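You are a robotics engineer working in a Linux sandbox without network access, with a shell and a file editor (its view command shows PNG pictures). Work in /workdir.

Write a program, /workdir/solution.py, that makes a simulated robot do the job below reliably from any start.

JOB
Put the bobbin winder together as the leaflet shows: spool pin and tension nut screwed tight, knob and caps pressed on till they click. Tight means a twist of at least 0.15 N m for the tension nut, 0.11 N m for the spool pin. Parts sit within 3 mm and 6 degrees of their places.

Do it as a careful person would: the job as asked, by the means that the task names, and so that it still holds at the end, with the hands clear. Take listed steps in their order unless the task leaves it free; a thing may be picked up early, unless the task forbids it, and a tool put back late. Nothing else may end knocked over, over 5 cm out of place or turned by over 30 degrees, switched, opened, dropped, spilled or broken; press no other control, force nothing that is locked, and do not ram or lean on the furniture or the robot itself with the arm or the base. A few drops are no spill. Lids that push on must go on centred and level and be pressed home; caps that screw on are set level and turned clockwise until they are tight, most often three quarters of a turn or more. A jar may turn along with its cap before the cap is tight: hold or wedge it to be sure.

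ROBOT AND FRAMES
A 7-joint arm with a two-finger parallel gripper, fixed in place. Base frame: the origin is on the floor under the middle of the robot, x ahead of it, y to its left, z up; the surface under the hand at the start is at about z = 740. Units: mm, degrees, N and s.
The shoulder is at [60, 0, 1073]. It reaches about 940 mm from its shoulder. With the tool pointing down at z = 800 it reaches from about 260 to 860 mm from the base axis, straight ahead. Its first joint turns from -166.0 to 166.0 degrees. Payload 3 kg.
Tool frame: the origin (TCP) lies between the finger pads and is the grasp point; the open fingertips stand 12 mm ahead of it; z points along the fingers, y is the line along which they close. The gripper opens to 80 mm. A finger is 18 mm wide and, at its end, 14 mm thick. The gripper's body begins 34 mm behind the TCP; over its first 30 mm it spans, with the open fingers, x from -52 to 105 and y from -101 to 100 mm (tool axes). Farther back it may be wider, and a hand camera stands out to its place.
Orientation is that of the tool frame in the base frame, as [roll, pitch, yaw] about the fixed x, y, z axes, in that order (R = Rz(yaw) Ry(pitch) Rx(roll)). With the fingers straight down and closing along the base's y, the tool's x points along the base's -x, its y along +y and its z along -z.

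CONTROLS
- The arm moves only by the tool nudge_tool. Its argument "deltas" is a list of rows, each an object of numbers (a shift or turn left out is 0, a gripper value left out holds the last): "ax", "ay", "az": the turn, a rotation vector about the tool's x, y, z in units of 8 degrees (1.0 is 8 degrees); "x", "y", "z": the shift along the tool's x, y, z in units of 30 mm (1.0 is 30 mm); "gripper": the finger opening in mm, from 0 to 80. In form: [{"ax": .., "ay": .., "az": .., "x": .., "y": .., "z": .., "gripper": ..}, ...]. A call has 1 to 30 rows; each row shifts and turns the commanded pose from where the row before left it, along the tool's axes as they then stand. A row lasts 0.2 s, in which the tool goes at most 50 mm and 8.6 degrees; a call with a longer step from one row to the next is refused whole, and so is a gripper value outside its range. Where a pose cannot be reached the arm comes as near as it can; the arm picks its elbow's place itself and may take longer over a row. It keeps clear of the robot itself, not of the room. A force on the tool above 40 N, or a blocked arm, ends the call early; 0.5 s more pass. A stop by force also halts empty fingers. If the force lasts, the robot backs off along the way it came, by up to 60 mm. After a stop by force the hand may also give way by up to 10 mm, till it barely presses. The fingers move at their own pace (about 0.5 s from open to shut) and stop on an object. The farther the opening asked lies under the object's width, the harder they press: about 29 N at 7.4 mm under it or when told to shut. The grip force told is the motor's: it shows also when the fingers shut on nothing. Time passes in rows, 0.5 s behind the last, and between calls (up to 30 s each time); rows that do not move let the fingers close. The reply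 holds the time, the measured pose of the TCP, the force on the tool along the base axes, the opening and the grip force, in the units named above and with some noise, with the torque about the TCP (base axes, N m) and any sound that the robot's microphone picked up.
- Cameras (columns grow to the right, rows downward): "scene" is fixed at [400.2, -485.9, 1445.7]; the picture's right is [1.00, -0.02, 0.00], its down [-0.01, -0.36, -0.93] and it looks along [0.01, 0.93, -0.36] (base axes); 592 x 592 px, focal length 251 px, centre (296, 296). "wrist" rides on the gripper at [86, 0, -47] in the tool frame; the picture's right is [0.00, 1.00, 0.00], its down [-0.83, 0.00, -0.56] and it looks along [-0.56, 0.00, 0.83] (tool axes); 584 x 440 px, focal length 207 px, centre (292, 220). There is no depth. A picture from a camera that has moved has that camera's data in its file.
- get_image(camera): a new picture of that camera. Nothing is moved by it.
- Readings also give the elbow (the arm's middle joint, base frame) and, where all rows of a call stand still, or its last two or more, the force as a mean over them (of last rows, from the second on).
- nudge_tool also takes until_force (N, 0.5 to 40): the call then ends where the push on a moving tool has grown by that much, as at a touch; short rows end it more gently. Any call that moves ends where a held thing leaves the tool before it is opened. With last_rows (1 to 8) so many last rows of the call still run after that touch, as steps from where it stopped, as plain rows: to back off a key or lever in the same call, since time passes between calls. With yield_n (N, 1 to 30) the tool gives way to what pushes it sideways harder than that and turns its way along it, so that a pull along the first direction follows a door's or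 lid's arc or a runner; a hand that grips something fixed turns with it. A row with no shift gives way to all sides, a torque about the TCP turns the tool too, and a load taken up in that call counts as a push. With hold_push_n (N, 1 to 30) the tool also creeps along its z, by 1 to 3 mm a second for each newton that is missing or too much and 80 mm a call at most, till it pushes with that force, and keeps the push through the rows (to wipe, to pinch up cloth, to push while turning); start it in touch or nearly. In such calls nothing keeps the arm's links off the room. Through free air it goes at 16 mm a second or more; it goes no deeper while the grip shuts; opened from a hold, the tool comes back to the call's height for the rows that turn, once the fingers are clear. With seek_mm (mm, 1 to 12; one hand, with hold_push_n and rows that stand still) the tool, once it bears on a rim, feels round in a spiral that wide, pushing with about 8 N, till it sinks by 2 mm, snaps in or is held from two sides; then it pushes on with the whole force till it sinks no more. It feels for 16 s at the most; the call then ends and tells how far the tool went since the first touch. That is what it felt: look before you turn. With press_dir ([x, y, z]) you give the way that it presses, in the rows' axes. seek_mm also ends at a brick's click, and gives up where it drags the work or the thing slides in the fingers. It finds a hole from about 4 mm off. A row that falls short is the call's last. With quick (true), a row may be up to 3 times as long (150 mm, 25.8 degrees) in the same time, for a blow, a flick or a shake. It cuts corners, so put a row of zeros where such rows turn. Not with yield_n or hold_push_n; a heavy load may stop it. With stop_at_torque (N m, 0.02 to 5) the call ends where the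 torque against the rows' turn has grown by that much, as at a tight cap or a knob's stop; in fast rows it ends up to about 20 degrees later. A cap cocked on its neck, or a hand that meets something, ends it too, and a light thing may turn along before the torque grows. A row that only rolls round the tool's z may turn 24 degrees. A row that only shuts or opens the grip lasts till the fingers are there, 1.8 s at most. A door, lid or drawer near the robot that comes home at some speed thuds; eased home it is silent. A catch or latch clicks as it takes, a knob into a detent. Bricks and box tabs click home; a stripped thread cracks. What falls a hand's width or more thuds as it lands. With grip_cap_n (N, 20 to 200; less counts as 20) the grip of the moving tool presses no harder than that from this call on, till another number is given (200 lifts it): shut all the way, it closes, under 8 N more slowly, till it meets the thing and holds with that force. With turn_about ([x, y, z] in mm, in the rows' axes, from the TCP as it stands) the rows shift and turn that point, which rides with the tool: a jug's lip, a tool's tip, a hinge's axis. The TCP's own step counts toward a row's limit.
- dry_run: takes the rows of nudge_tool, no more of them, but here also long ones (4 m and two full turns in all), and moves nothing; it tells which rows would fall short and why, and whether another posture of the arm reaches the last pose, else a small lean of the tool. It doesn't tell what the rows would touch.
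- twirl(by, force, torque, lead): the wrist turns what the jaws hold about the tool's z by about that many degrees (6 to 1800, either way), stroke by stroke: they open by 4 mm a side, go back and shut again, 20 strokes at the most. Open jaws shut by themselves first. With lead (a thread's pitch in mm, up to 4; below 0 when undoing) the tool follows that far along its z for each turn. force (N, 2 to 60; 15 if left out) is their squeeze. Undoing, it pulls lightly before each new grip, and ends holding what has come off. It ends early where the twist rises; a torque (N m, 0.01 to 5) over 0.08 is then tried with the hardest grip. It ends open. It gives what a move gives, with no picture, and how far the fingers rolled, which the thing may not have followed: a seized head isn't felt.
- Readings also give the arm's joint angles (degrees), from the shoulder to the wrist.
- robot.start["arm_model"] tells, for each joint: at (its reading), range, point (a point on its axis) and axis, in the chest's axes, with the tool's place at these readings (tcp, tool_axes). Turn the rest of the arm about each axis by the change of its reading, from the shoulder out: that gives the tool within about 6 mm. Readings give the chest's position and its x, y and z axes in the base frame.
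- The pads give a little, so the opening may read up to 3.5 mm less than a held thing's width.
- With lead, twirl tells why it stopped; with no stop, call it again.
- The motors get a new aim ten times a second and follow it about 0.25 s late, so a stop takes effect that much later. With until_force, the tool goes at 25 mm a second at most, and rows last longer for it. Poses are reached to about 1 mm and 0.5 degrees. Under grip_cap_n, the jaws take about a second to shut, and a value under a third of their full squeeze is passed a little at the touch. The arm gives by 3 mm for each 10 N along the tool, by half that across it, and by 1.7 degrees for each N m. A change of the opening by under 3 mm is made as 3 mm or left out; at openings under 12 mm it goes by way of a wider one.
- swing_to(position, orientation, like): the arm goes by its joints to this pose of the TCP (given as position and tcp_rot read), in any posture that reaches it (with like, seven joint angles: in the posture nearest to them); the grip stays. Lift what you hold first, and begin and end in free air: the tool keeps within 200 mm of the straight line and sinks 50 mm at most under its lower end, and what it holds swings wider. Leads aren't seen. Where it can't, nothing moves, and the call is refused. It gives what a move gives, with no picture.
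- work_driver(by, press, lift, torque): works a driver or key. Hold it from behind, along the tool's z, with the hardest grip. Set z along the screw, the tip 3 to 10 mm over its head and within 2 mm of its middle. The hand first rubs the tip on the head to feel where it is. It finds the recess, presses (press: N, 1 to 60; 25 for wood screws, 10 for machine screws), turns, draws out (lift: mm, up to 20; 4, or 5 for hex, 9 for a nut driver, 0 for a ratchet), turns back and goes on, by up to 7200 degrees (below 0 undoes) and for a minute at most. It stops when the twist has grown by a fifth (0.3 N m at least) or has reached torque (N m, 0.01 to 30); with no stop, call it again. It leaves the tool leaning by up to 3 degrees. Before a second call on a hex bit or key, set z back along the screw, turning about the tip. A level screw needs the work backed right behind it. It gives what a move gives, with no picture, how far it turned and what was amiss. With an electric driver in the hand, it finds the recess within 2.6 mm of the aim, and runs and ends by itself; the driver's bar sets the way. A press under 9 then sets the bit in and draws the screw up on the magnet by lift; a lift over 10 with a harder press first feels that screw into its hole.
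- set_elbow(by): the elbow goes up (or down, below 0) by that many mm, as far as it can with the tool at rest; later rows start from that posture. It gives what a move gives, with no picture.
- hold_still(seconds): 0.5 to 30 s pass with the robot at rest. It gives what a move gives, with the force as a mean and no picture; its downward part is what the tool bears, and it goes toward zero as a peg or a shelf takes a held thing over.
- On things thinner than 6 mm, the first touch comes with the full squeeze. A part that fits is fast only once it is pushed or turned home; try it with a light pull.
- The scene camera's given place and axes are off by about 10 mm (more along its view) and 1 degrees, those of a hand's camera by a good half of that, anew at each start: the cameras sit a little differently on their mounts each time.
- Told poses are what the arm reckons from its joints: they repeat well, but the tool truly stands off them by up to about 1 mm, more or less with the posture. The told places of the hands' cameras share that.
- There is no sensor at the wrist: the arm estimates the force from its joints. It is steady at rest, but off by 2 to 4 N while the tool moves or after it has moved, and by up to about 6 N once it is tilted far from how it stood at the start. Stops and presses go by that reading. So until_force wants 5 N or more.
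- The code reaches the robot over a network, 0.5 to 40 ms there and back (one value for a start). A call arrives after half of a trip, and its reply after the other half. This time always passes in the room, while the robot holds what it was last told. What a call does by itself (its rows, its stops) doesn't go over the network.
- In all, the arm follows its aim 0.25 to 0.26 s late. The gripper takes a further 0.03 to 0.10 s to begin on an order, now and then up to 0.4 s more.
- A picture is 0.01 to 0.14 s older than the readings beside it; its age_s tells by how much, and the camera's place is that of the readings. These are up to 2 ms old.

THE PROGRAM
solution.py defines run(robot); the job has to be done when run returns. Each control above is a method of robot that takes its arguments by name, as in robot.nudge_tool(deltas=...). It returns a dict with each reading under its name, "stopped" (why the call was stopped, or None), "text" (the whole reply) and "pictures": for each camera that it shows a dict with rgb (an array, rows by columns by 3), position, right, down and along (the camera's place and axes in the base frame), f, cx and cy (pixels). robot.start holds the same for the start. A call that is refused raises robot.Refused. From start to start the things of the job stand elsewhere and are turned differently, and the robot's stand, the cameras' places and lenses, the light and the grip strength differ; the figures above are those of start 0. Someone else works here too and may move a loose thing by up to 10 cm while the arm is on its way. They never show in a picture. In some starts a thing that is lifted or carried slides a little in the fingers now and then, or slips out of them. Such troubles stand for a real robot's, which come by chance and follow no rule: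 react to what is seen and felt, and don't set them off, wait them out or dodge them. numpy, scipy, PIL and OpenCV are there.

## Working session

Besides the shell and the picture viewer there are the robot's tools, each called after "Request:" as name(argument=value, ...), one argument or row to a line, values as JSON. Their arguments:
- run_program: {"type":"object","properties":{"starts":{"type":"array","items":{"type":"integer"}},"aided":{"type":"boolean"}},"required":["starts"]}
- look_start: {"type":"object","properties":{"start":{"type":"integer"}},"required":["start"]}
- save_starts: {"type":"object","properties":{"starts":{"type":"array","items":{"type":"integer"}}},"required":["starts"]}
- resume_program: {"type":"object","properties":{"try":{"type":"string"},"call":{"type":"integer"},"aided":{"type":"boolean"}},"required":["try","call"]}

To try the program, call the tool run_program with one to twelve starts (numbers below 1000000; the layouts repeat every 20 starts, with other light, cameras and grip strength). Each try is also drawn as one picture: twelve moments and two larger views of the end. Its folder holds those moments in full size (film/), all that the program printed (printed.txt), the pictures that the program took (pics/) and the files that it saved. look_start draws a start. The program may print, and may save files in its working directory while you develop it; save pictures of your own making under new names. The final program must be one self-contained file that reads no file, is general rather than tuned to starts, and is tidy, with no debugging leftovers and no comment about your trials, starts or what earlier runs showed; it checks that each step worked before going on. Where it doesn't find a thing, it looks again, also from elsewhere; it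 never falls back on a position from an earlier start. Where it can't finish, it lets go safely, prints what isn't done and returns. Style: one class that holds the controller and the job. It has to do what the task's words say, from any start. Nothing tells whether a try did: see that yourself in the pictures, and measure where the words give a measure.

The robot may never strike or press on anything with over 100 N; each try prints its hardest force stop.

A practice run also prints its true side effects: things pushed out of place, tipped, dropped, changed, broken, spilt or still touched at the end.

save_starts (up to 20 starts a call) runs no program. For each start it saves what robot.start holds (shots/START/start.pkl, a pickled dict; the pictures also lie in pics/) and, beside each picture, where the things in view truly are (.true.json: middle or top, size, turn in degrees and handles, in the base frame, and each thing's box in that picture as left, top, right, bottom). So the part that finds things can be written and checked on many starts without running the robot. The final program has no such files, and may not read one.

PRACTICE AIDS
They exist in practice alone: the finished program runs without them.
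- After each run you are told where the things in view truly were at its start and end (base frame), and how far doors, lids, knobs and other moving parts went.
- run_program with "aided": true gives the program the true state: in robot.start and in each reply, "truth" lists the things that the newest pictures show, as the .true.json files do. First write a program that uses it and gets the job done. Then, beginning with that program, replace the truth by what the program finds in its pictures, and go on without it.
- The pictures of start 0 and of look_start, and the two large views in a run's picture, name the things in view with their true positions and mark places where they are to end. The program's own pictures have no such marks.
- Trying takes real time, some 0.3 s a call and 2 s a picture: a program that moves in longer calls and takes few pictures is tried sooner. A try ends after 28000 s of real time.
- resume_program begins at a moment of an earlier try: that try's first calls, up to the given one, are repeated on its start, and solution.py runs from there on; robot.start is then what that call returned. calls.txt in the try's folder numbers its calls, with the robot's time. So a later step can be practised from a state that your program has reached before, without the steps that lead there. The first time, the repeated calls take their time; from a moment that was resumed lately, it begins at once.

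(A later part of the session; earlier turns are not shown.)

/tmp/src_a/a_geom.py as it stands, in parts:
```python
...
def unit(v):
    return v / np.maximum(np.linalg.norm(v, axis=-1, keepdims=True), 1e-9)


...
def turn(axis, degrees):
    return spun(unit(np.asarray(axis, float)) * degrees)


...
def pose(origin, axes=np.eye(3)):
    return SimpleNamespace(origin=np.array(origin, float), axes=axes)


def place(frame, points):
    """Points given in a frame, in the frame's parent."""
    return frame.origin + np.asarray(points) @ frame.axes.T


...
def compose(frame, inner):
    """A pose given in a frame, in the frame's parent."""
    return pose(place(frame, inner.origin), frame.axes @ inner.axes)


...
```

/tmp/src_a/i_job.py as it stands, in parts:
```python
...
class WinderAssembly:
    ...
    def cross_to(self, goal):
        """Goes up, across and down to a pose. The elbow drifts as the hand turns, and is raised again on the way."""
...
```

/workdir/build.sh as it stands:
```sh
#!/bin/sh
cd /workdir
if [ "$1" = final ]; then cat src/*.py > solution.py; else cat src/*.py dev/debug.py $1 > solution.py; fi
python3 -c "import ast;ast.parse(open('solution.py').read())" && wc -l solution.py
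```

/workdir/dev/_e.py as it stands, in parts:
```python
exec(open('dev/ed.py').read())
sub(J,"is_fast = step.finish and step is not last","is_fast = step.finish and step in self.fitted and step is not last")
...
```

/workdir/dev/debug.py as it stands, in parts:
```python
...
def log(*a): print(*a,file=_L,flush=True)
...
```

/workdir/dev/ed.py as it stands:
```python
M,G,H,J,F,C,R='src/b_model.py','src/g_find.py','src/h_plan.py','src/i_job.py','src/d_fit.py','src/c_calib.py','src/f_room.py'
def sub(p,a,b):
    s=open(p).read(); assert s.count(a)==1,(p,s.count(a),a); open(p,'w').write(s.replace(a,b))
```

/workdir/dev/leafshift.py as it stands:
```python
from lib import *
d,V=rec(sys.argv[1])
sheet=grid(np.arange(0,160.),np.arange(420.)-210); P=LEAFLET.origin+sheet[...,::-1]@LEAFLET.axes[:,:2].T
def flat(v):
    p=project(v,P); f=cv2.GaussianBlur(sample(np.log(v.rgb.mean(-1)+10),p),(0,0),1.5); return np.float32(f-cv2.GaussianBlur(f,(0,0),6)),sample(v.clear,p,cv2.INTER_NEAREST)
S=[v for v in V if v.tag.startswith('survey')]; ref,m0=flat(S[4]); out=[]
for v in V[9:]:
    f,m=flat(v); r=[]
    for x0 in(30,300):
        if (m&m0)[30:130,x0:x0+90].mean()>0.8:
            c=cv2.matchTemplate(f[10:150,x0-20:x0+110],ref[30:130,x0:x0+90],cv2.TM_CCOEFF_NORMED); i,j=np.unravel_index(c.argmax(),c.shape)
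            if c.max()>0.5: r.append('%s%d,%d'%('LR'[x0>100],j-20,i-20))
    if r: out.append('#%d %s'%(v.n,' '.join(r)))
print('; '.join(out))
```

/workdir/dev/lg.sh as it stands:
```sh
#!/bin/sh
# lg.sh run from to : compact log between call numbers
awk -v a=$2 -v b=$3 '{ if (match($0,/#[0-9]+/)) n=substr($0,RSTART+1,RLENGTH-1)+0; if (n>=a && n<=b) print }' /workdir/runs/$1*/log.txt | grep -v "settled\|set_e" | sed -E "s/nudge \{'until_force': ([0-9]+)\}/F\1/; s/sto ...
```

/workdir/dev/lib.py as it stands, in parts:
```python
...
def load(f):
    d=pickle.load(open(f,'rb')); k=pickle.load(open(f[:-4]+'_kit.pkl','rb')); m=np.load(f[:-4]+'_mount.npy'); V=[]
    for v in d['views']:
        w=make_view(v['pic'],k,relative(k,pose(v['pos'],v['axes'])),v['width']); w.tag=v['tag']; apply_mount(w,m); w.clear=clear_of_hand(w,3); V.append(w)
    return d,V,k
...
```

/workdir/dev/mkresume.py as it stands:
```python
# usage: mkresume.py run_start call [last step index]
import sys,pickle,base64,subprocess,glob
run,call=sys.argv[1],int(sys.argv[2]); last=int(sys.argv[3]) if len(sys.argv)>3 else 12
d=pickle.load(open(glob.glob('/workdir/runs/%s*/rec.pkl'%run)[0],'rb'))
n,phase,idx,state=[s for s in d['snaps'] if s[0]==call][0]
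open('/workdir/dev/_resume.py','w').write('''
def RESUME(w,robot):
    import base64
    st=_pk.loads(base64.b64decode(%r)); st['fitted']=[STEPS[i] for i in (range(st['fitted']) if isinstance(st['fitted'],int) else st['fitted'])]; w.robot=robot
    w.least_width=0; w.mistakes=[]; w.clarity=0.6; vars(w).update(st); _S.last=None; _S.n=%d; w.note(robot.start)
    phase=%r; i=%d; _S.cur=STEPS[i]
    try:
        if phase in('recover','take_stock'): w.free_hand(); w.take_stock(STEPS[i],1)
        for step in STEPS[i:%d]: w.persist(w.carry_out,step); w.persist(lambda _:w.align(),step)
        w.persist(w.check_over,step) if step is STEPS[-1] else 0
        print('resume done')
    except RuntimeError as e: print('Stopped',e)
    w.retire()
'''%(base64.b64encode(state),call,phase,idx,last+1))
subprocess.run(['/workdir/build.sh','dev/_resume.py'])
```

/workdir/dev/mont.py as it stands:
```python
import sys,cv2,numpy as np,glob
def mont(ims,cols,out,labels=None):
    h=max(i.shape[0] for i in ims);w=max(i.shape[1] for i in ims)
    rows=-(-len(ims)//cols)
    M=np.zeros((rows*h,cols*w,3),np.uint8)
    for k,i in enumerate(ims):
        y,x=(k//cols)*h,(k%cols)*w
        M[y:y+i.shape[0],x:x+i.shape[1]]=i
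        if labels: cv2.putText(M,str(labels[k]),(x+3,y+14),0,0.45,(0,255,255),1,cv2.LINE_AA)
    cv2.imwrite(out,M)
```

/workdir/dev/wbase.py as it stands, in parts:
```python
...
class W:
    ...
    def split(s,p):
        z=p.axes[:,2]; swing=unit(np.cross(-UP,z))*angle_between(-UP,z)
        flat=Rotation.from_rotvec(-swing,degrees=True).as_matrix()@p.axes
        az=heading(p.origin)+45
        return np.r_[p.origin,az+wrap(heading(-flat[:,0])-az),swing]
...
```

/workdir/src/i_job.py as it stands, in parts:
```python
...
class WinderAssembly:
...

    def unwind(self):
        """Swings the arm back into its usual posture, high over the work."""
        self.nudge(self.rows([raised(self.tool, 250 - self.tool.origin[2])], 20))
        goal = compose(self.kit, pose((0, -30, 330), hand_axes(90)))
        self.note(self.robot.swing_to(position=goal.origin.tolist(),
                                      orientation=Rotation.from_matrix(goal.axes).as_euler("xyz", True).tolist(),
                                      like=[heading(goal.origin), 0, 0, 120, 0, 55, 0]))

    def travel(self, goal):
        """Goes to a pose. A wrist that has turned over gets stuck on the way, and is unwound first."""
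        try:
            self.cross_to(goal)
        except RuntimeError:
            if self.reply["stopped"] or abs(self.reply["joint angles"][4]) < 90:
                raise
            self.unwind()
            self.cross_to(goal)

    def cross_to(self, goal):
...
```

```bash
cd /workdir; grep -n "==" runs/030_start214/log.txt | head -30; awk '/== put_on tension disc/{f=1} f' runs/030_start214/log.txt | cut -c1-330 | head -60
```

```text
3:== put_on drive wheel #41 t56 real 160
25:== align drive wheel #83 t128 real 282
35:== put_on hub cap #98 t148 real 309
57:== press hub cap #141 t204 real 398
63:== put_on winder spindle #153 t223 real 429
83:== put_on bobbin #194 t276 real 508
103:== put_on crank knob #237 t335 real 596
122:== press crank knob #277 t386 real 665
128:== put_on tension disc #285 t400 real 687
144:== take_stock tension disc #302 t409 real 696
154:== take_stock tension disc #326 t436 real 726
165:== take_stock tension disc #347 t462 real 755
176:== take_stock tension disc #369 t488 real 784
186:== take_stock tension disc #390 t512 real 811
196:== take_stock tension disc #411 t536 real 842
206:== take_stock tension disc #433 t564 real 873
== put_on tension disc #285 t400 real 687
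    #286 t402 nudge  g80 [ 93.68  -0.66 106.57] F [0.1, -0.1, 1.0] Tz -0.1 w 79.9  
    dry would fall short: row 5, 6, 7 (row 5: joint 1 at its end (1 is at the shoulder); short by 19.0 mm and 7.0 degrees; another posture of the arm reaches 
    dry would fall short: row 6, 7 (row 6: joint 1 at its end (1 is at the shoulder); short by 41.0 mm and 8.0 degrees; another posture of the arm reaches the
    dry would fall short: row 5, 6, 7 (row 5: joint 1 at its end (1 is at the shoulder); short by 33.0 mm and 7.0 degrees; another posture of the arm reaches 
    dry would fall short: row 6, 7 (row 6: joint 1 at its end (1 is at the shoulder); short by 33.0 mm and 19.0 degrees; another posture of the arm reaches th
    dry would fall short: row 5, 6 (row 5: joint 1 at its end (1 is at the shoulder); short by 34.0 mm and 3.0 degrees; another posture of the arm reaches the
    dry would fall short: row 3, 4, 5, 6, 7 (row 3: joint 1 at its end (1 is at the shoulder); short by 4.0 mm and 1.0 degrees; another posture of the arm rea
    dry would fall short: row 3, 4, 5, 6, 7 (row 3: joint 1 at its end (1 is at the shoulder); short by 4.0 mm and 2.0 degrees; another posture of the arm rea
    dry would fall short: row 3, 4, 5, 6 (row 3: joint 1 at its end (1 is at the shoulder); short by 4.0 mm and 0.0 degrees; another posture of the arm reache
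    dry would fall short: row 3, 4, 5, 6, 7 (row 3: joint 1, 7 at its end (1 is at the shoulder); short by 9.0 mm and 3.0 degrees; another posture of the arm 
    dry would fall short: row 3, 4, 5, 6, 7 (row 3: joint 1 at its end (1 is at the shoulder); short by 3.0 mm and 4.0 degrees; another posture of the arm rea
    dry would fall short: row 3, 4, 5, 6, 7 (row 3: joint 1 at its end (1 is at the shoulder); short by 4.0 mm and 4.0 degrees; another posture of the arm rea
    dry would fall short: row 3, 4, 5, 6, 7 (row 3: joint 1, 7 at its end (1 is at the shoulder); short by 18.0 mm and 13.0 degrees; another posture of the ar
!! #301 measure RuntimeError('there is no room for the hand')
!! #301 put_on RuntimeError('there is no room for the hand')
== take_stock tension disc #302 t409 real 696
  plate [-0.39 -0.34 -0.  ] -0.13 crank -0.6 q 0.82 (1s)
  kit [313.86 378.61 748.43] -44.96214967226106
  plate [ 0.23  0.45 -0.03] -0.08 crank -0.3 q 0.72 (1s)
  gap None q [0.18, 0.19] disc
  plate [ 0.12  0.66 -0.09] -0.16 crank -0.3 q 0.73 (1s)
  gap 0.35 q [0.69, 0.68] bobbin
    #325 t435 nudge   [-85.58  23.48 126.67] F [0.7, 0.8, 0.5] Tz 0.08 w 79.9  {'out of reach, approached as far as the arm can': 'row 5 (row 5: joint 1 at its end (1 is at the shoulder); short by 18.0 mm and 4.0 degrees)'}
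!! #325 survey RuntimeError('the arm fell short of its aim (out of reach)')
!! #325 take_stock RuntimeError('the arm fell short of its aim (out of reach)')
== take_stock tension disc #326 t436 real 726
  plate [ 0.04  0.32 -0.2 ] -0.14 crank -0.4 q 0.82 (1s)
  kit [314.11 378.81 748.43] -44.96214967226106
  plate [ 0.01 -0.21  0.14] -0.07 crank -0.4 q 0.68 (1s)
  gap None q [0.15, 0.2] disc
    #344 t457 nudge   [-29.93 -19.72  76.77] F [0.2, 0.1, 0.8] Tz -0.07 w 79.9  {'out of reach, approached as far as the arm can': 'row 1 (row 1: joint 1, 7 at its end (1 is at the shoulder); short by 3.0 mm and 1.0 degrees)'}
  plate [-0.23  0.07  0.23] -0.06 crank -0.6 q 0.70 (1s)
  gap 0.54 q [0.68, 0.69] bobbin
    #346 t461 nudge   [-86.61  24.44 142.07] F [-0.1, 0.0, 0.6] Tz -0.07 w 79.9  {'out of reach, approached as far as the arm can': 'row 14 (row 14: joint 1 at its end (1 is at the shoulder); short by 6.0 mm and 5.0 degrees)'}
!! #346 survey RuntimeError('the arm fell short of its aim (out of reach)')
!! #346 take_stock RuntimeError('the arm fell short of its aim (out of reach)')
== take_stock tension disc #347 t462 real 755
  plate [-0.11 -0.17 -0.01] -0.08 crank -0.7 q 0.80 (1s)
  kit [313.92 378.77 748.43] -44.96214967226106
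  plate [ 0.26  0.36 -0.09] -0.11 crank -0.2 q 0.71 (1s)
  gap None q [0.15, 0.16] disc
    #365 t482 nudge   [-30.1  -19.27  76.67] F [0.6, 0.2, -0.7] Tz -0.06 w 79.9  {'out of reach, approached as far as the arm can': 'row 1 (row 1: joint 1, 7 at its end (1 is at the shoulder); short by 3.0 mm and 1.0 degrees)'}
  plate [ 0.04  0.56 -0.09] -0.22 crank 0.0 q 0.69 (1s)
  gap 0.48 q [0.66, 0.65] bobbin
    #368 t487 nudge   [-89.26  18.32 127.67] F [-0.1, -0.5, 1.0] Tz -0.01 w 79.9  {'out of reach, approached as far as the arm can': 'row 9 (row 9: joint 1 at its end (1 is at the shoulder); short by 7.0 mm and 5.0 degrees)'}
!! #368 survey RuntimeError('the arm fell short of its aim (out of reach)')
!! #368 take_stock RuntimeError('the arm fell short of its aim (out of reach)')
== take_stock tension disc #369 t488 real 784
  plate [ 0.12  0.15 -0.08] -0.17 crank -0.4 q 0.79 (1s)
  kit [314.11 378.79 748.43] -44.96214967226106
  plate [-0.04 -0.   -0.08] -0.11 crank -0.4 q 0.73 (1s)
  gap None q [0.19, 0.19] disc
  plate [-0.01  0.13 -0.  ] -0.18 crank -0.2 q 0.71 (1s)
  gap 0.25 q [0.65, 0.64] bobbin
    #389 t511 nudge   [-87.68  21.98 128.67] F [0.2, 0.4, -0.2] Tz -0.22 w 79.9  {'out of reach, approached as far as the arm can': 'row 6 (row 6: joint 1 at its end (1 is at the shoulder); short by 13.0 mm and 6.0 degrees)'}
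!! #389 survey RuntimeError('the arm fell short of its aim (out of reach)')
!! #389 take_stock RuntimeError('the arm fell short of its aim (out of reach)')
== take_stock tension disc #390 t512 real 811
  plate [-0.01 -0.09 -0.21] -0.15 crank -0.3 q 0.80 (1s)
```

View /workdir/runs/030_start214/film.png

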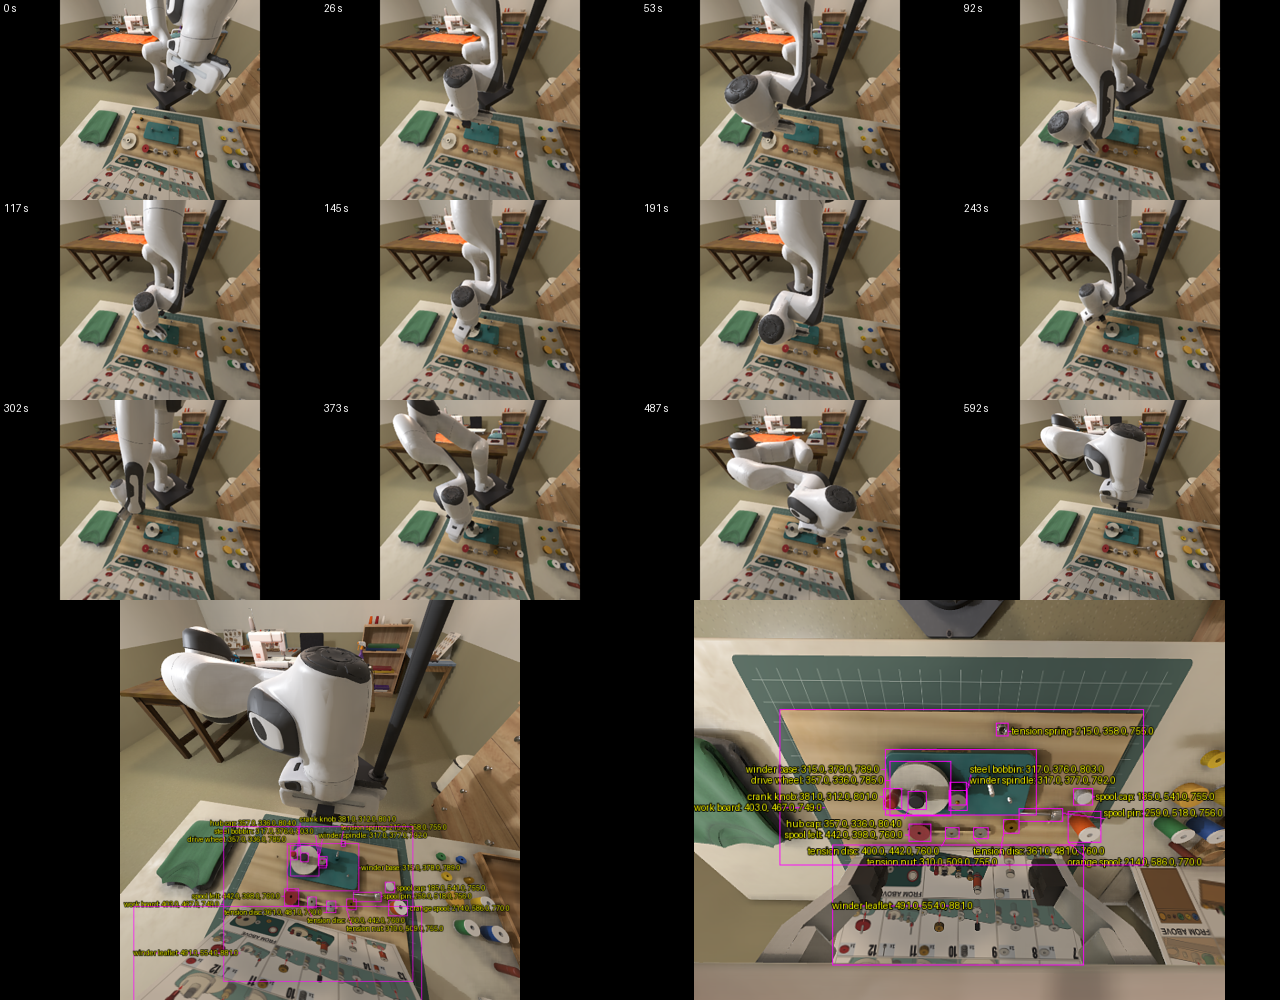

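```bash
cd /workdir; grep -n "settled\|set_e\|==" runs/030_start214/log.txt | sed -E 's/settled \[[^]]*\]//' | cut -c1-200 | head -48; head -c 1500 runs/030_start214/calls.txt; python3 - <<'E'
import pickle
d=pickle.load(open('/workdir/shots/0/start.pkl','rb'))
for j in d['arm_model']['joints'] if 'joints' in d['arm_model'] else d['arm_model'].items(): print(j)
E
```

```text
3:== put_on drive wheel #41 t56 real 160
4:    #44 t78 set_e {'by': 200}  [190.31 156.32  90.77] F [0.4, 1.4, 0.5] Tz -0.06 w 79.9  {'out of reach, approached as far as the arm can': 'row 1'}
9:     [190.31  85.06  44.15] yaw 60 lean 0 q 57 30 -21 127 24 27 2
13:    #62 t99 set_e {'by': 200}  [95.71 62.41 92.67] F [0.0, -0.6, -2.1] Tz -0.28 w 23.8  {'out of reach, approached as far as the arm can': 'row 1'}
17:     [59.35 -0.6  87.03] yaw 60 lean 0 q 75 12 -24 147 13 22 24
25:== align drive wheel #83 t128 real 282
27:     [93.7  -0.01 81.18] yaw 165 lean 0 q 55 12 -10 147 6 21 -80
29:     [93.7  -0.01 51.18] yaw 165 lean 0 q 53 17 -7 147 8 16 -82
35:== put_on hub cap #98 t148 real 309
41:     [  -5.73 -109.95   31.6 ] yaw 93 lean 8 q 70 15 -7 167 4 -9 12
45:    #124 t185 set_e {'by': 200}  [62.05 71.2  93.67] F [-0.9, -0.3, 0.9] Tz -0.09 w 21.1  {'out of reach, approached as far as the arm can': 'row 1'}
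46:    #127 t188 set_e {'by': 200}  [61.09  6.64 89.97] F [-0.4, 0.9, 0.1] Tz 0.08 w 21.1  {'out of reach, approached as far as the arm can': 'row 1'}
50:     [59.96  6.56 75.49] yaw 89 lean 18 q 74 21 -25 133 13 47 -6
57:== press hub cap #141 t204 real 398
59:     [ 60.     0.06 111.46] yaw 90 lean 0 q 75 8 -25 147 8 26 -2
61:     [60.    0.06 81.46] yaw 90 lean 0 q 73 13 -22 147 12 22 -5
63:== put_on winder spindle #153 t223 real 429
69:     [160.06 -64.71  57.94] yaw 140 lean 0 q 57 11 -19 157 16 13 -73
76:     [ 2.52  0.38 70.31] yaw 179 lean 0 q 67 15 -10 145 7 20 -83
83:== put_on bobbin #194 t276 real 508
84:    #197 t282 set_e {'by': 200}  [252.54 -43.97  59.17] F [-0.7, 0.3, 0.7] Tz 0.03 w 79.9  {'out of reach, approached as far as the arm can': 'row 1'}
89:     [ 252.02 -116.62   21.14] yaw -9 lean 0 q 65 22 -33 154 60 14 28
96:     [ 2.87  0.1  81.25] yaw -161 lean 0 q 152 -62 -102 139 -79 62 -49
103:== put_on crank knob #237 t335 real 596
108:     [159.89  -0.37  50.96] yaw 138 lean 0 q 137 -57 -110 138 -79 53 -7
115:     [94.52 -0.4  80.42] yaw 169 lean 0 q 141 -58 -103 140 -77 58 -30
122:== press crank knob #277 t386 real 665
124:     [ 94.39  -0.05 117.59] yaw 170 lean 0 q 137 -56 -97 141 -72 60 -34
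126:     [94.39 -0.05 87.59] yaw 170 lean 0 q 140 -57 -102 141 -76 58 -32
128:== put_on tension disc #285 t400 real 687
144:== take_stock tension disc #302 t409 real 696
154:== take_stock tension disc #326 t436 real 726
165:== take_stock tension disc #347 t462 real 755
176:== take_stock tension disc #369 t488 real 784
186:== take_stock tension disc #390 t512 real 811
196:== take_stock tension disc #411 t536 real 842
206:== take_stock tension disc #433 t564 real 873
1 2.6 s nudge_tool
2 6.0 s nudge_tool
3 6.0 s get_image
4 8.6 s nudge_tool
5 8.6 s get_image
6 10.9 s nudge_tool
7 10.9 s get_image
8 13.1 s nudge_tool
9 13.1 s get_image
10 16.4 s nudge_tool
11 16.4 s get_image
12 19.7 s nudge_tool
13 19.7 s get_image
14 21.8 s nudge_tool
15 21.8 s get_image
16 24.2 s nudge_tool
17 24.2 s get_image
18 25.9 s nudge_tool
19 25.9 s get_image
20 27.4 s nudge_tool
21 27.4 s get_image
22 31.5 s nudge_tool
23 31.5 s get_image
24 34.2 s nudge_tool
25 34.2 s get_image
26 36.9 s nudge_tool
27 36.9 s get_image
28 39.6 s nudge_tool
29 39.6 s get_image
30 42.2 s nudge_tool
31 42.3 s get_image
32 44.9 s nudge_tool
33 44.9 s get_image
34 47.5 s nudge_tool
35 47.5 s get_image
36 50.2 s nudge_tool
37 50.2 s get_image
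38 52.8 s nudge_tool
39 52.8 s get_image
40 55.5 s nudge_tool
41 55.5 s get_image
42 74.2 s dry_run
43 76.8 s nudge_tool
44 77.8 s set_elbow
45 77.8 s get_image
46 77.8 s dry_run
47 80.3 s nudge_tool
48 80.3 s get_image
49 82.0 s dry_run
50 83.2 s nudge_tool
51 85.7 s nudge_tool
52 86.8 s nudge_tool
53 87.9 s nudge_tool
54 89.6 s nudge_tool
55 91.9 s nudge_tool
56 93.0 s nudge_tool
57 94.5 s nudge_tool
58 94.5 s dry_run
59 94.6 s dry_run
60 95.7 s nudge_tool
61 98.2 s nudge_tool
62 99.0 s set_elbow
63 99.0 s get_image
64 100.2 s nudge_tool
65 102.7 s nudge_tool
66 103.8 s nudge_tool
67 103.8 s get_image
68 105.9 s nudge_tool
69 107.0 s nudge_tool
70 108.2 s nudge_tool
71 109.3 s nudge_tool
72 110.4 s nudge_tool
73 116.9 s nudge_tool
74 119.2 s n('at', [74.1, -4.42, 15.07, 129.18, 1.37, 55.04, 88.34])
('range', [[-164.0, 164.0], [-99.0, 99.0], [-164.0, 164.0], [6.0, 174.0], [-164.0, 164.0], [-33.0, 179.0], [-209.0, 119.0]])
('point', [[60.0, 0.0, 0.0], [60.0, 0.0, 0.0], [53.3, -23.4, 315.1], [54.5, 58.8, 321.2], [63.0, 420.9, 169.1], [63.0, 420.9, 169.1], [65.6, 508.9, 62.2]])
('axis', [[0.0, 0.0, 1.0], [-0.9617, 0.274, 0.0], [-0.0211, -0.0741, 0.997], [-0.9997, 0.0152, -0.0201], [0.024, 0.8198, -0.5722], [-0.9996, 0.0289, -0.0004], [0.0004, 0.001, -1.0]])
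('slides', [False, False, False, False, False, False, False])
('tcp', [65.6, 509.0, -37.8])
('tool_axes', [[-1.0, -0.0001, -0.0004], [-0.0001, 1.0, 0.001], [0.0004, 0.001, -1.0]])
```

```bash
cd /workdir; cat > dev/elbow.py <<'E'
from lib import *
import re
m=pickle.load(open('/workdir/shots/0/start.pkl','rb'))['arm_model']
def fk(q):
    T=pose((0,0,0)); P=[]
    for i in range(7):
        P.append(place(T,m['point'][i])); R=turn(m['axis'][i],q[i]-m['at'][i]); p=np.array(m['point'][i])
        T=compose(T,pose(p-R@p,R))
    return P
def off(q):
    P=fk(q); d=unit((P[5]-P[0])*(1,1,0)); e=P[3]-P[0]
    return np.cross(d,e)[2], e[2]
if __name__=='__main__':
  for f in sorted(glob.glob('/workdir/runs/0[23][0-9]_*/log.txt')):
    if not any(k in f for k in sys.argv[1:]): continue
    Q=[list(map(int,x.split())) for x in re.findall(r'settled .* q ([-0-9 ]+)$',open(f).read(),re.M)]
    if not Q: continue
    o=np.array([off(q) for q in Q]); i=abs(o[:,0]).argmax(); Q=np.array(Q)
    print(f.split('/')[-2],'n',len(Q),'off pct',np.percentile(abs(o[:,0]),(50,90,100)).round(),'worst',Q[i],'q1max',Q[:,0].max(),'|q5|max',abs(Q[:,4]).max(), 'n>120',(abs(o[:,0])>120).sum())
E
python3 dev/elbow.py 021_ 023_ 030_; bash dev/lg.sh 030_start214 205 237 200 | grep -v "^ #.*F[67]"; sed -n 208,228p runs/030_start214/calls.txt | tr '\n' ';'
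```

```text
021_start124 n 24 off pct [11. 30. 34.] worst [ 52  17 -21 156  40   9  27] q1max 84 |q5|max 74 n>120 0
021_start126 n 53 off pct [ 15.  48. 245.] worst [ -16   54   74  150 -143   44  102] q1max 113 |q5|max 143 n>120 1
021_start127 n 12 off pct [ 5. 40. 53.] worst [ 72  21 -27 153  51  12  24] q1max 72 |q5|max 51 n>120 0
021_start128 n 57 off pct [15. 40. 59.] worst [105  37 -22 120 -38   7  81] q1max 105 |q5|max 55 n>120 0
021_start129 n 58 off pct [12. 34. 68.] worst [ 93  30 -25 146   2 -17  28] q1max 93 |q5|max 76 n>120 0
021_start132 n 54 off pct [ 12.  33. 122.] worst [124  34 -42 148 -13 -14  60] q1max 124 |q5|max 43 n>120 1
021_start133 n 51 off pct [ 13.  44. 110.] worst [ -28   26   51  153 -164   28  -37] q1max 90 |q5|max 164 n>120 0
021_start134 n 15 off pct [13. 41. 52.] worst [ 58  30 -22 127  24  27   2] q1max 76 |q5|max 24 n>120 0
021_start135 n 5 off pct [ 9. 37. 41.] worst [  10   24   19  142   83    8 -114] q1max 40 |q5|max 83 n>120 0
021_start136 n 16 off pct [ 32. 154. 250.] worst [  90  -67 -110  133  -37   71 -113] q1max 147 |q5|max 146 n>120 4
021_start137 n 15 off pct [ 20.  36. 136.] worst [-34  34  45 156  16 -19 -64] q1max 46 |q5|max 18 n>120 1
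021_start138 n 20 off pct [ 20.  78. 104.] worst [  89   34  -33  151  -18  -32 -146] q1max 89 |q5|max 54 n>120 0
023_start200 n 46 off pct [14. 39. 54.] worst [ 88  30 -22 133 -62  -2  89] q1max 90 |q5|max 68 n>120 0
023_start201 n 43 off pct [12. 36. 72.] worst [109  30 -30 133 -77   2 116] q1max 109 |q5|max 77 n>120 0
023_start202 n 41 off pct [18. 40. 72.] worst [106  40 -25 120 -20   4  63] q1max 106 |q5|max 46 n>120 0
023_start203 n 42 off pct [ 14.  47. 131.] worst [-19  30  50 159  42 -20 -72] q1max 104 |q5|max 83 n>120 1
023_start204 n 40 off pct [11. 36. 71.] worst [101  29 -30 136 -66  -5  94] q1max 101 |q5|max 66 n>120 0
023_start205 n 43 off pct [17. 34. 82.] worst [   4   34   34  121   67   31 -133] q1max 80 |q5|max 67 n>120 0
023_start206 n 42 off pct [26. 43. 58.] worst [113  30 -24 131 -62   9 110] q1max 113 |q5|max 69 n>120 0
023_start207 n 43 off pct [21. 48. 70.] worst [  12   24   36  137   78   29 -143] q1max 108 |q5|max 78 n>120 0
023_start208 n 36 off pct [17. 34. 40.] worst [ 96  36 -15 119 -54   9  90] q1max 96 |q5|max 54 n>120 0
023_start209 n 45 off pct [14. 43. 51.] worst [   1   31   22  121   50   46 -135] q1max 84 |q5|max 68 n>120 0
023_start210 n 41 off pct [10. 35. 57.] worst [  50   42   23  102   -8   59 -151] q1max 95 |q5|max 34 n>120 0
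023_start211 n 43 off pct [14. 32. 44.] worst [ 75  47 -17  96  19  41  21] q1max 83 |q5|max 88 n>120 0
030_start212 n 39 off pct [13. 32. 52.] worst [ 58  30 -22 127  25  27   2] q1max 87 |q5|max 62 n>120 0
030_start213 n 47 off pct [11. 31. 48.] worst [102  41 -17 113 -47  80 -30] q1max 102 |q5|max 62 n>120 0
030_start214 n 16 off pct [ 34. 244. 254.] worst [ 152  -62 -102  139  -79   62  -49] q1max 152 |q5|max 79 n>120 5
030_start215 n 44 off pct [30. 45. 66.] worst [  39   48   21  110  -15   -1 -198] q1max 92 |q5|max 36 n>120 0
030_start216 n 41 off pct [ 17.  75. 227.] worst [-74 -65 123 131 -10  58 -50] q1max 45 |q5|max 81 n>120 1
030_start217 n 42 off pct [ 15.  42. 104.] worst [-26  30  37 156   9 -18 -50] q1max 74 |q5|max 53 n>120 0
030_start218 n 39 off pct [ 16.  36. 101.] worst [121  28 -44 145 -54  -6  99] q1max 121 |q5|max 54 n>120 0
030_start219 n 42 off pct [18. 44. 61.] worst [  27   38   24  112  -26   36 -172] q1max 82 |q5|max 44 n>120 0
030_start221 n 43 off pct [ 13.  32. 155.] worst [107  32 -63 157 -78 -20 116] q1max 107 |q5|max 79 n>120 1
030_start224 n 39 off pct [14. 32. 46.] worst [ 65  22  24 140 -23  21 -26] q1max 92 |q5|max 44 n>120 0
030_start228 n 41 off pct [22. 45. 72.] worst [108  38 -26 122 -31   5  76] q1max 108 |q5|max 51 n>120 0
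030_start231 n 40 off pct [20. 41. 67.] worst [104  34 -26 126 -22  15  89] q1max 104 |q5|max 70 n>120 0
 #206 nudge g37 [ 252.43 -115.32 51.17] F [-0.2, 0.9, -0.6] w 37.3 
 #214 nudge g0 [ 252. -116.45 6.47] F [1.1, 0.8, 0.2] w 24.4 
 plate [0.03 0.08 0.11] 0.09 crank -0.4 q 0.80 (0s)
 held [-0.07 0. 14.33] fit [ 0.38 0.02 14.21] tilt 0.6 q 0.76 
 bottom at 29.7
 #229 nudge g35 [ 2.82 0.46 64.07] F [-0.6, 0.5, -0.2] w 35.6 
 #231 nudge g80 [ 2.96 -0.53 96.97] F [0.4, 0.0, -0.7] w 79.9 
 plate [0.04 0.47 0.21] -0.05 crank -0.7 q 0.77 (1s)
 gap 0.49 q [0.74, 0.75] bobbin
== put_on crank knob #237 
 measured (([159.89, -0.37, -0.04]), tilt 0.0 head -72 q 0.79, moved, ([-0.17, -0.36, 0.14]))
 direct cost 0.42 (0s)
 grasp crank knob [159.89 -0.37 27.96] yaw 138 lean 0 in part [-0. -0. 28.] open 31 room [11.96 6.02 22.95]
208 295.2 s nudge_tool;209 296.3 s nudge_tool;210 297.4 s nudge_tool;211 298.6 s nudge_tool;212 300.1 s nudge_tool;213 302.2 s nudge_tool;214 303.3 s nudge_tool;215 304.8 s nudge_tool;216 304.9 s dry_run;217 304.9 s dry_run;218 306.9 s nudge_tool;219 312.4 s nudge_tool;220 313.6 s nudge_tool;221 313.6 s get_image;222 314.7 s nudge_tool;223 317.3 s nudge_tool;224 318.4 s nudge_tool;225 318.4 s get_image;226 320.7 s nudge_tool;227 321.8 s nudge_tool;228 326.3 s nudge_tool;
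```

```bash
cd /workdir; python3 - <<'E'
exec(open('dev/ed.py').read())
sub(J,'''    def unwind(self):''','''    def is_twisted(self):
        """Whether the shoulder or the wrist has turned over: the arm then soon runs into its stops."""
        joints = self.reply["joint angles"]
        return joints[1] < -35 or abs(joints[4]) > 110

    def unwind(self):''')
sub(J,'''        """Goes to a pose. A wrist that has turned over gets stuck on the way, and is unwound first."""
        try:
            self.cross_to(goal)
        except RuntimeError:
            if self.reply["stopped"] or abs(self.reply["joint angles"][4]) < 90:
                raise
            self.unwind()
            self.cross_to(goal)
''','''        """Goes to a pose; if the arm twists itself or meets its stops on the way, once more from its usual posture."""
        try:
            self.cross_to(goal)
            if not self.is_twisted():
                return
        except RuntimeError:
            if self.reply["stopped"] or self.held and self.width < self.least_width:
                raise
        self.unwind()
        self.cross_to(goal)
''')
E
grep -n "twirl\|torque\|== screw\|!!" runs/030_start213/log.txt | cut -c1-260 | tail -22; echo; grep "plate \[\|==\|drag\|grasp\|set down" runs/030_start224/log.txt | cut -c1-120 | awk '{ if ($1=="plate") { if ($0!=l) printf "   %s\n",$0 } else print; l=$0}' | head -90
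```

```text
231:== screw_by_rim tension nut #482 t678 real 1228
238:    #494 t752 twirl {'by': 900, 'force': 20, 'torque': 0.25, 'lead': 1.0}  [-39.68 -25.18  82.72] F [-0.7, 0.8, 0.4] Tz -0.23 w 37.8  {'fingers rolled': 900.0, 'strokes': 7}
239:    #495 t812 twirl {'by': 900, 'force': 20, 'torque': 0.25, 'lead': 1.0}  [-40.04 -25.81  81.62] F [-1.7, 0.8, 0.4] Tz -0.23 w 37.7  {'fingers rolled': 900.0, 'strokes': 7}
240:    #496 t848 twirl {'by': 900, 'force': 20, 'torque': 0.25, 'lead': 1.0}  [-40.39 -25.6   80.52] F [-0.7, -0.1, 1.2] Tz 0.01 w 37.8 the twist at the wrist rose to the torque asked for {'fingers rolled': 363.0, 'strokes': 5}
304:== screw_by_shaft spool pin #612 t1031 real 2025
311:    #625 t1109 twirl {'by': 900, 'force': 25, 'torque': 0.07, 'lead': 1.0}  [-80.73  18.91  73.12] F [0.2, -0.7, 1.1] Tz -0.23 w 13.0  {'fingers rolled': 900.0, 'strokes': 7}
312:    #626 t1172 twirl {'by': 900, 'force': 25, 'torque': 0.07, 'lead': 1.0}  [-80.73  18.91  70.92] F [-0.5, -0.1, 0.8] Tz -0.1 w 13.0  {'fingers rolled': 900.0, 'strokes': 6}
313:    #627 t1217 twirl {'by': 900, 'force': 25, 'torque': 0.07, 'lead': 1.0}  [-80.45  19.34  70.42] F [-0.8, -0.6, -0.1] Tz -0.22 w 12.8 the twist at the wrist rose to the torque asked for {'fingers rolled': 282.0, 'strokes': 6}
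322:    #653 t1251 nudge {'stop_at_torque': 0.15}  [-81.08  19.55  36.82] F [-2.0, 0.9, -0.5] Tz 0.14 w 20.6  
324:!! #655 screw_by_shaft RuntimeError('the spool pin has not come tight')
338:== screw_by_shaft spool pin #706 t1320 real 2720
345:    #725 t1354 twirl {'by': 900, 'force': 25, 'torque': 0.07, 'lead': 1.0}  [-80.59  18.67  70.32] F [-1.1, -0.4, 0.4] Tz -0.04 w 13.0 the twist at the wrist rose to the torque asked for {'fingers rolled': 0.0, 'strokes': 2}
354:    #744 t1377 nudge {'stop_at_torque': 0.15}  [-79.46  18.81  36.22] F [-1.5, 0.8, 0.2] Tz -0.07 w 21.4 stopped in row 3: the torque grew by the amount asked 

== put_on drive wheel #41 t64 real 162
  grasp drive wheel [189.87  85.19  25.5 ] yaw 60 lean 0 in part [ 0.  -0.  25.5] open 38 room [13.5   1.5  20.24]
     plate [-0.19  0.24  0.19] -0.05 crank 0.0 q 0.68 (0s)
     plate [-0.68  0.19  0.2 ] -0.34 crank -0.6 q 0.76 (0s)
== put_on hub cap #79 t131 real 256
  grasp hub cap [ 65.82 -93.03  13.96] yaw 70 lean 0 in part [-0.  0. 14.] open 34 room [ 1.96  6.12 14.66]
     plate [-0.46 -0.2   0.29] -0.16 crank -0.8 q 0.74 (0s)
     plate [-0.4  -0.18  0.2 ] -0.15 crank -0.9 q 0.74 (0s)
== press hub cap #121 t182 real 347
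== put_on winder spindle #135 t205 real 397
  grasp winder spindle [159.76 -64.72  25.42] yaw 114 lean 0 in part [-0.  -0.  25.5] open 28 room [11.11  2.08 19.5 ]
     plate [-0.47  0.13  0.3 ] -0.13 crank -3.0 q 0.74 (0s)
     plate [-0.38  0.07  0.26] -0.06 crank -1.0 q 0.76 (1s)
== put_on bobbin #171 t254 real 482
  grasp bobbin [ 235.77 -104.     13.47] yaw 3 lean 0 in part [-0.  -0.  13.5] open 37 room [ 1.47  5.9  25.  ]
     plate [-0.48 -0.01  0.01] 0.00 crank -0.5 q 0.77 (1s)
     plate [-0.28  0.08  0.37] -0.03 crank -1.0 q 0.70 (0s)
== put_on crank knob #213 t313 real 573
  grasp crank knob [159.64   0.26  27.95] yaw 138 lean 0 in part [-0. -0. 28.] open 31 room [12.25  6.01 22.78]
     plate [-0.46  0.    0.29] -0.06 crank -0.9 q 0.76 (0s)
     plate [0.06 0.08 0.43] -0.08 crank -0.9 q 0.72 (1s)
== press crank knob #256 t367 real 648
== put_on tension disc #264 t382 real 677
  grasp tension disc [ 14.92 105.47  22.14] yaw 69 lean 0 in part [ 0. -0. 12.] open 38 room [0.14 5.03 6.31]
     plate [-0.28  0.06  0.47] -0.07 crank -0.9 q 0.67 (1s)
     plate [-0.46  0.31  0.05] -0.09 crank -1.0 q 0.64 (1s)
== put_on tension disc #307 t444 real 800
  grasp tension disc [-40.23 105.46  22.13] yaw 73 lean 0 in part [ 0.  0. 12.] open 38 room [ 0.13  6.05 16.53]
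     plate [-0.46  0.11  0.72] -0.22 crank -1.0 q 0.64 (1s)
     plate [-0.27  0.26  0.45] -0.23 crank -1.4 q 0.68 (1s)
== put_on tension spring #349 t504 real 922
  grasp tension spring [-103.24  126.84   13.99] yaw 94 lean 0 in part [ 0.  0. 14.] open 25 room [1.99 6.01 3.35]
     plate [-0.42  0.14  0.21] -0.20 crank -0.8 q 0.67 (1s)
     plate [-0.17  0.01  0.51] -0.15 crank -0.5 q 0.66 (1s)
== put_on tension nut #393 t565 real 1059
  grasp tension nut [-166.38   23.16   13.86] yaw 129 lean 0 in part [-0.  0. 14.] open 37 room [ 1.86  6.33 25.  ]
     plate [-0.41  0.06  0.5 ] -0.19 crank -0.6 q 0.67 (1s)
     plate [-0.74 -0.64  0.58] 0.17 crank -0.8 q 0.67 (1s)
== screw_by_rim tension nut #435 t617 real 1152
     plate [-0.87 -0.66  0.59] 0.21 crank -1.0 q 0.67 (1s)
     plate [-0.33 -2.67  0.51] 1.47 crank -1.4 q 0.69 (1s)
== put_on spool pin #460 t808 real 1708
  grasp spool pin [-146.71  101.11   13.3 ] yaw 105 lean 0 in part [-7.69 -0.01 54.41] open 29 room [ 1.3   4.11 19.53]
  set down [-191.35   24.99   13.45] yaw 120 lean 0
  grasp spool pin [-200.03   43.05   16.03] yaw 119 lean 26 in part [-7.64  0.   34.76] open 18 room [ 1.3   4.86 10.38]
     plate [ 0.2  -2.61  0.49] 1.64 crank -1.2 q 0.82 (1s)
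     plate [-0.5  -2.71  0.14] 1.64 crank -1.2 q 0.59 (1s)
== screw_by_shaft spool pin #533 t923 real 1869
     plate [-0.42 -2.8   0.26] 1.66 crank -1.2 q 0.59 (1s)
     plate [-0.25 -2.86  0.17] 1.90 crank -0.7 q 0.76 (1s)
== put_on spool felt #572 t1168 real 2530
  grasp spool felt [ 76.   104.58  22.44] yaw 117 lean 0 in part [ 0.   0.  12.5] open 52 room [0.44 6.04 4.88]
     plate [-5.73 -0.67  0.46] 1.95 crank -0.7 q 0.64 (1s)
     plate [-6.   -1.15  0.49] 2.24 crank -0.7 q 0.56 (1s)
== put_on spool #622 t1239 real 2689
  grasp spool [-260.51 -123.02   28.09] yaw 179 lean 0 in part [ 0. -0. 36.] open 44 room [16.09  6.   25.  ]
     plate [-6.33 -1.02  0.33] 2.33 crank -0.7 q 0.66 (1s)
     plate [-5.96 -1.15 -0.02] 2.36 crank -0.7 q 0.63 (1s)
== put_on spool cap #665 t1302 real 2819
  grasp spool cap [  0.18 -91.94  13.98] yaw 88 lean 0 in part [ 0. -0. 14.] open 36 room [ 1.98  6.1  14.24]
     plate [-5.91 -1.27 -0.32] 2.38 crank -0.7 q 0.63 (1s)
     plate [-6.09 -1.29  0.16] 2.25 crank -0.7 q 0.60 (2s)
== press spool cap #699 t1346 real 2893
== check_over spool cap #709 t1364 real 2926
     plate [-5.95 -1.23  0.6 ] 2.21 crank -0.7 q 0.63 (1s)
     plate [-5.78 -1.15  0.12] 2.19 crank -1.1 q 0.62 (1s)
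     plate [-5.57 -1.01  0.36] 2.25 crank -1.2 q 0.69 (1s)
```

```bash
cd /workdir; sed -n 313,324p runs/030_start213/log.txt | cut -c1-250;  sed -n 345,358p runs/030_start213/log.txt | cut -c1-250; echo; bash dev/lg.sh 030_start224 552 612 200; grep -h "stop_at_torque" -A1 runs/030*/log.txt runs/023*/log.txt | grep stop_at | cut -c1-200 | sed -E 's/.*(F \[.*)/\1/'; python3 dev/leafshift.py 2>&1 | tail -5
```

```text
    #627 t1217 twirl {'by': 900, 'force': 25, 'torque': 0.07, 'lead': 1.0}  [-80.45  19.34  70.42] F [-0.8, -0.6, -0.1] Tz -0.22 w 12.8 the twist at the wrist rose to the torque asked for {'fingers rolled': 282.0, 'strokes': 6}
    #629 t1220 nudge  g80 [-80.66  18.42 115.12] F [-0.2, 0.0, -0.1] Tz -0.15 w 79.8  
  plate [-0.46 -0.25  0.18] 0.33 crank 1.0 q 0.67 (1s)
  gap -0.04 q [0.74, 0.74, 0.51, 0.5] pin
    #639 t1227 nudge  g36 [-66.33 -17.3  111.52] F [-0.4, -0.6, -0.2] Tz -0.02 w 35.8  
    settled [ 0.01 -0.18  0.36] [-80.58  19.3   66.68] yaw 160 lean 47 q 74 36 1 109 -30 76 -22
    #647 t1240 nudge {'until_force': 7}  [-80.66  18.84  36.62] F [-1.8, 1.2, 1.6] Tz 0.03 w 35.8  
    settled [ 0.08  0.6  -0.14] [-80.58  19.3   36.68] yaw 160 lean 47 q 74 39 1 108 -30 75 -20
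    #652 t1246 nudge  g0 [-80.66  18.84  36.92] F [-0.7, -0.1, -0.2] Tz 0.13 w 21.1  
    #653 t1251 nudge {'stop_at_torque': 0.15}  [-81.08  19.55  36.82] F [-2.0, 0.9, -0.5] Tz 0.14 w 20.6  
    #654 t1252 nudge  g32 [-80.94  19.55  36.82] F [-2.1, 0.1, -0.2] Tz 0.02 w 31.7  
!! #655 screw_by_shaft RuntimeError('the spool pin has not come tight')
    #725 t1354 twirl {'by': 900, 'force': 25, 'torque': 0.07, 'lead': 1.0}  [-80.59  18.67  70.32] F [-1.1, -0.4, 0.4] Tz -0.04 w 13.0 the twist at the wrist rose to the torque asked for {'fingers rolled': 0.0, 'strokes': 2}
    #727 t1356 nudge  g80 [-80.38  18.46 114.92] F [-0.7, -0.7, -0.4] Tz -0.32 w 79.9  
  plate [-0.19 -0.01  0.12] 0.34 crank 1.0 q 0.72 (1s)
  gap -0.2 q [0.76, 0.73, 0.51, 0.51] pin
    #737 t1364 nudge  g36 [-87.34 -18.16 111.02] F [-1.0, 0.3, 0.5] Tz 0.0 w 36.2  
    settled [ 0.43 -0.   -0.1 ] [-80.3   19.52  66.62] yaw 160 lean 47 q 82 36 -8 110 -25 75 -25
    #741 t1373 nudge {'until_force': 7}  [-81.09  19.73  36.22] F [-0.9, 1.5, 1.5] Tz -0.06 w 36.2  
    settled [ 0.08 -0.49  0.1 ] [-80.3   19.52  36.62] yaw 160 lean 47 q 82 40 -7 108 -25 72 -24
    #743 t1376 nudge  g0 [-79.82  18.88  36.32] F [-0.9, 0.5, 0.9] Tz 0.07 w 21.2  
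    #744 t1377 nudge {'stop_at_torque': 0.15}  [-79.46  18.81  36.22] F [-1.5, 0.8, 0.2] Tz -0.07 w 21.4 stopped in row 3: the torque grew by the amount asked 
    #746 t1380 nudge  g32 [-80.31  19.8   37.32] F [-0.3, 1.1, -1.3] Tz -0.08 w 32.2  
== put_on spool felt #747 t1381 real 2828
    #748 t1382 nudge  g80 [-80.38  19.59  72.02] F [0.0, -0.4, -0.4] Tz -0.37 w 79.8  
  measured (array([ 76.31, 105.17,   9.94]), 'tilt 0.0 head 79 q 0.89', 'moved', array([0.19, 0.2 , 0.08]))

 #552 nudge g80 [-80.66 13.62 114.08] F [0.3, -0.7, -2.7] w 79.8 
 plate [-0.25 -2.86 0.17] 1.90 crank -0.7 q 0.76 (1s)
 gap -0.09 q [0.81, 0.81, 0.61, 0.57] pin
 #562 nudge g36 [-101.1 -17.7 111.28] F [1.6, 2.1, -1.0] w 36.1 
 #566 F7 [-80.38 14.19 35.88] F [-1.0, 2.8, 2.9] w 36.1 
 #568 nudge g0 [-80.66 14.33 36.98] F [-2.1, 1.2, 2.6] w 21.1 
 #569 nudge {stop_at_torque: 0.15} [-80.66 14.33 36.88] F [-1.8, 1.3, 1.3] w 21.1 stopped in row 5: the torque grew by the amount asked 
 #571 nudge g32 [-80.73 14.4 36.88] F [0.6, -0.2, 2.5] w 32.1 
== put_on spool felt #572 
 #573 nudge g80 [-80.59 14.82 71.58] F [-2.5, 2.2, -0.6] w 79.8 
 measured (([ 76. , 104.58, 9.94]), tilt 0.0 head 97 q 0.92, moved, ([0.03, 0.16, 0.28]))
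 direct cost 2.94 (0s)
 grasp spool felt [ 76. 104.58 22.44] yaw 117 lean 0 in part [ 0. 0. 12.5] open 52 room [0.44 6.04 4.88]
 #584 nudge g52 [ 75.39 104.21 50.68] F [0.1, -1.1, 1.0] w 51.7 
 #592 F7 [ 75.81 104.78 26.28] F [3.1, 0.9, -1.9] w 51.7 
 #593 F6 [ 75.81 104.78 21.58] F [2.4, 0.8, 0.1] w 51.7 
 #594 nudge g0 [ 75.6 104.99 22.48] F [2.2, -0.9, -2.3] w 36.0 
 plate [-5.73 -0.67 0.46] 1.95 crank -0.7 q 0.64 (1s)
 held [ 0.55 0. 12.53] fit [-0.57 -0.43 11.81] tilt 1.0 q 0.41 
 #604 F7 [-85.97 16.95 111.58] F [1.6, -0.7, 0.9] w 36.0 
 #609 F7 [-87.73 17.16 107.18] F [1.2, 2.3, -1.0] w 36.0 stop8 
 #610 F7 [-87.73 17.3 107.18] F [1.0, 2.4, 0.0] w 36.0 stop4 
 #611 nudge {hold_push_n: 8, seek_mm: 4} [-84.34 13.76 62.18] F [0.6, 0.7, 0.2] w 36.0 stopped in row 5: it sank and bears again, or is held from two sides {the tool went since the first touch: [0.0, 
 #612 F7 [-84.34 13.9 62.18] F [0.3, 0.1, 2.0] w 36.0 
 bottom at 29.6
F [2.5, -1.3, 0.1] Tz -0.22 w 20.9 stopped in row 15: the torque grew by the amount asked 
F [-2.0, 0.9, -0.5] Tz 0.14 w 20.6  
F [-1.5, 0.8, 0.2] Tz -0.07 w 21.4 stopped in row 3: the torque grew by the amount asked 
F [0.7, -2.1, -1.3] Tz -0.16 w 21.1 stopped in row 4: the torque grew by the amount asked 
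F [0.4, 1.4, -1.5] Tz -0.01 w 20.8 stopped in row 8: the torque grew by the amount asked 
F [1.0, -1.0, 1.0] Tz 0.04 w 20.9 stopped in row 8: the torque grew by the amount asked 
F [2.2, 0.2, 1.1] Tz -0.24 w 20.6 stopped in row 3: the torque grew by the amount asked 
F [-1.1, 0.8, -1.4] Tz -0.28 w 21.3 stopped in row 3: the torque grew by the amount asked 
F [-1.9, -2.1, -3.1] Tz 0.25 w 21.0 stopped in row 6: the torque grew by the amount asked 
F [-1.8, 1.3, 1.3] Tz 0.18 w 21.1 stopped in row 5: the torque grew by the amount asked 
F [-0.8, 0.0, -1.6] Tz 0.3 w 21.0 stopped in row 3: the torque grew by the amount asked 
F [-0.6, 2.1, 2.0] Tz 0.25 w 21.2 stopped in row 3: the torque grew by the amount asked 
F [-0.9, -0.6, -0.1] Tz -0.49 w 21.1 stopped in row 5: the torque grew by the amount asked 
F [-2.1, -2.4, 0.8] Tz 0.27 w 20.9 stopped in row 3: the torque grew by the amount asked 
F [0.7, 0.6, 0.1] Tz -0.11 w 20.7 stopped in row 3: the torque grew by the amount asked 
F [-3.5, 2.5, 2.1] Tz -0.08 w 21.0 stopped in row 4: the torque grew by the amount asked 
F [2.3, -0.2, 1.4] Tz -0.09 w 20.9 stopped in row 6: the torque grew by the amount asked 
F [1.3, -4.0, -0.2] Tz 0.16 w 21.4 stopped in row 3: the torque grew by the amount asked 
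F [0.5, 0.8, 0.2] Tz -0.13 w 21.1 stopped in row 3: the torque grew by the amount asked 
F [-1.9, -1.1, -1.9] Tz 0.18 w 21.1 stopped in row 3: the torque grew by the amount asked 
F [-2.1, 1.8, 0.4] Tz -0.12 w 21.0 stopped in row 5: the torque grew by the amount asked 
F [1.6, 0.4, -0.3] Tz 0.03 w 21.1 stopped in row 4: the torque grew by the amount asked 
F [0.6, 0.1, -1.6] Tz -0.16 w 21.1 stopped in row 13: the torque grew by the amount asked 
Traceback (most recent call last):
  File "/workdir/dev/leafshift.py", line 2, in <module>
    d,V=rec(sys.argv[1])
            ~~~~~~~~^^^
IndexError: list index out of range
```

```bash
cd /workdir; python3 dev/mkresume.py 030_start214 194 6
```

```text
1888 solution.py
```

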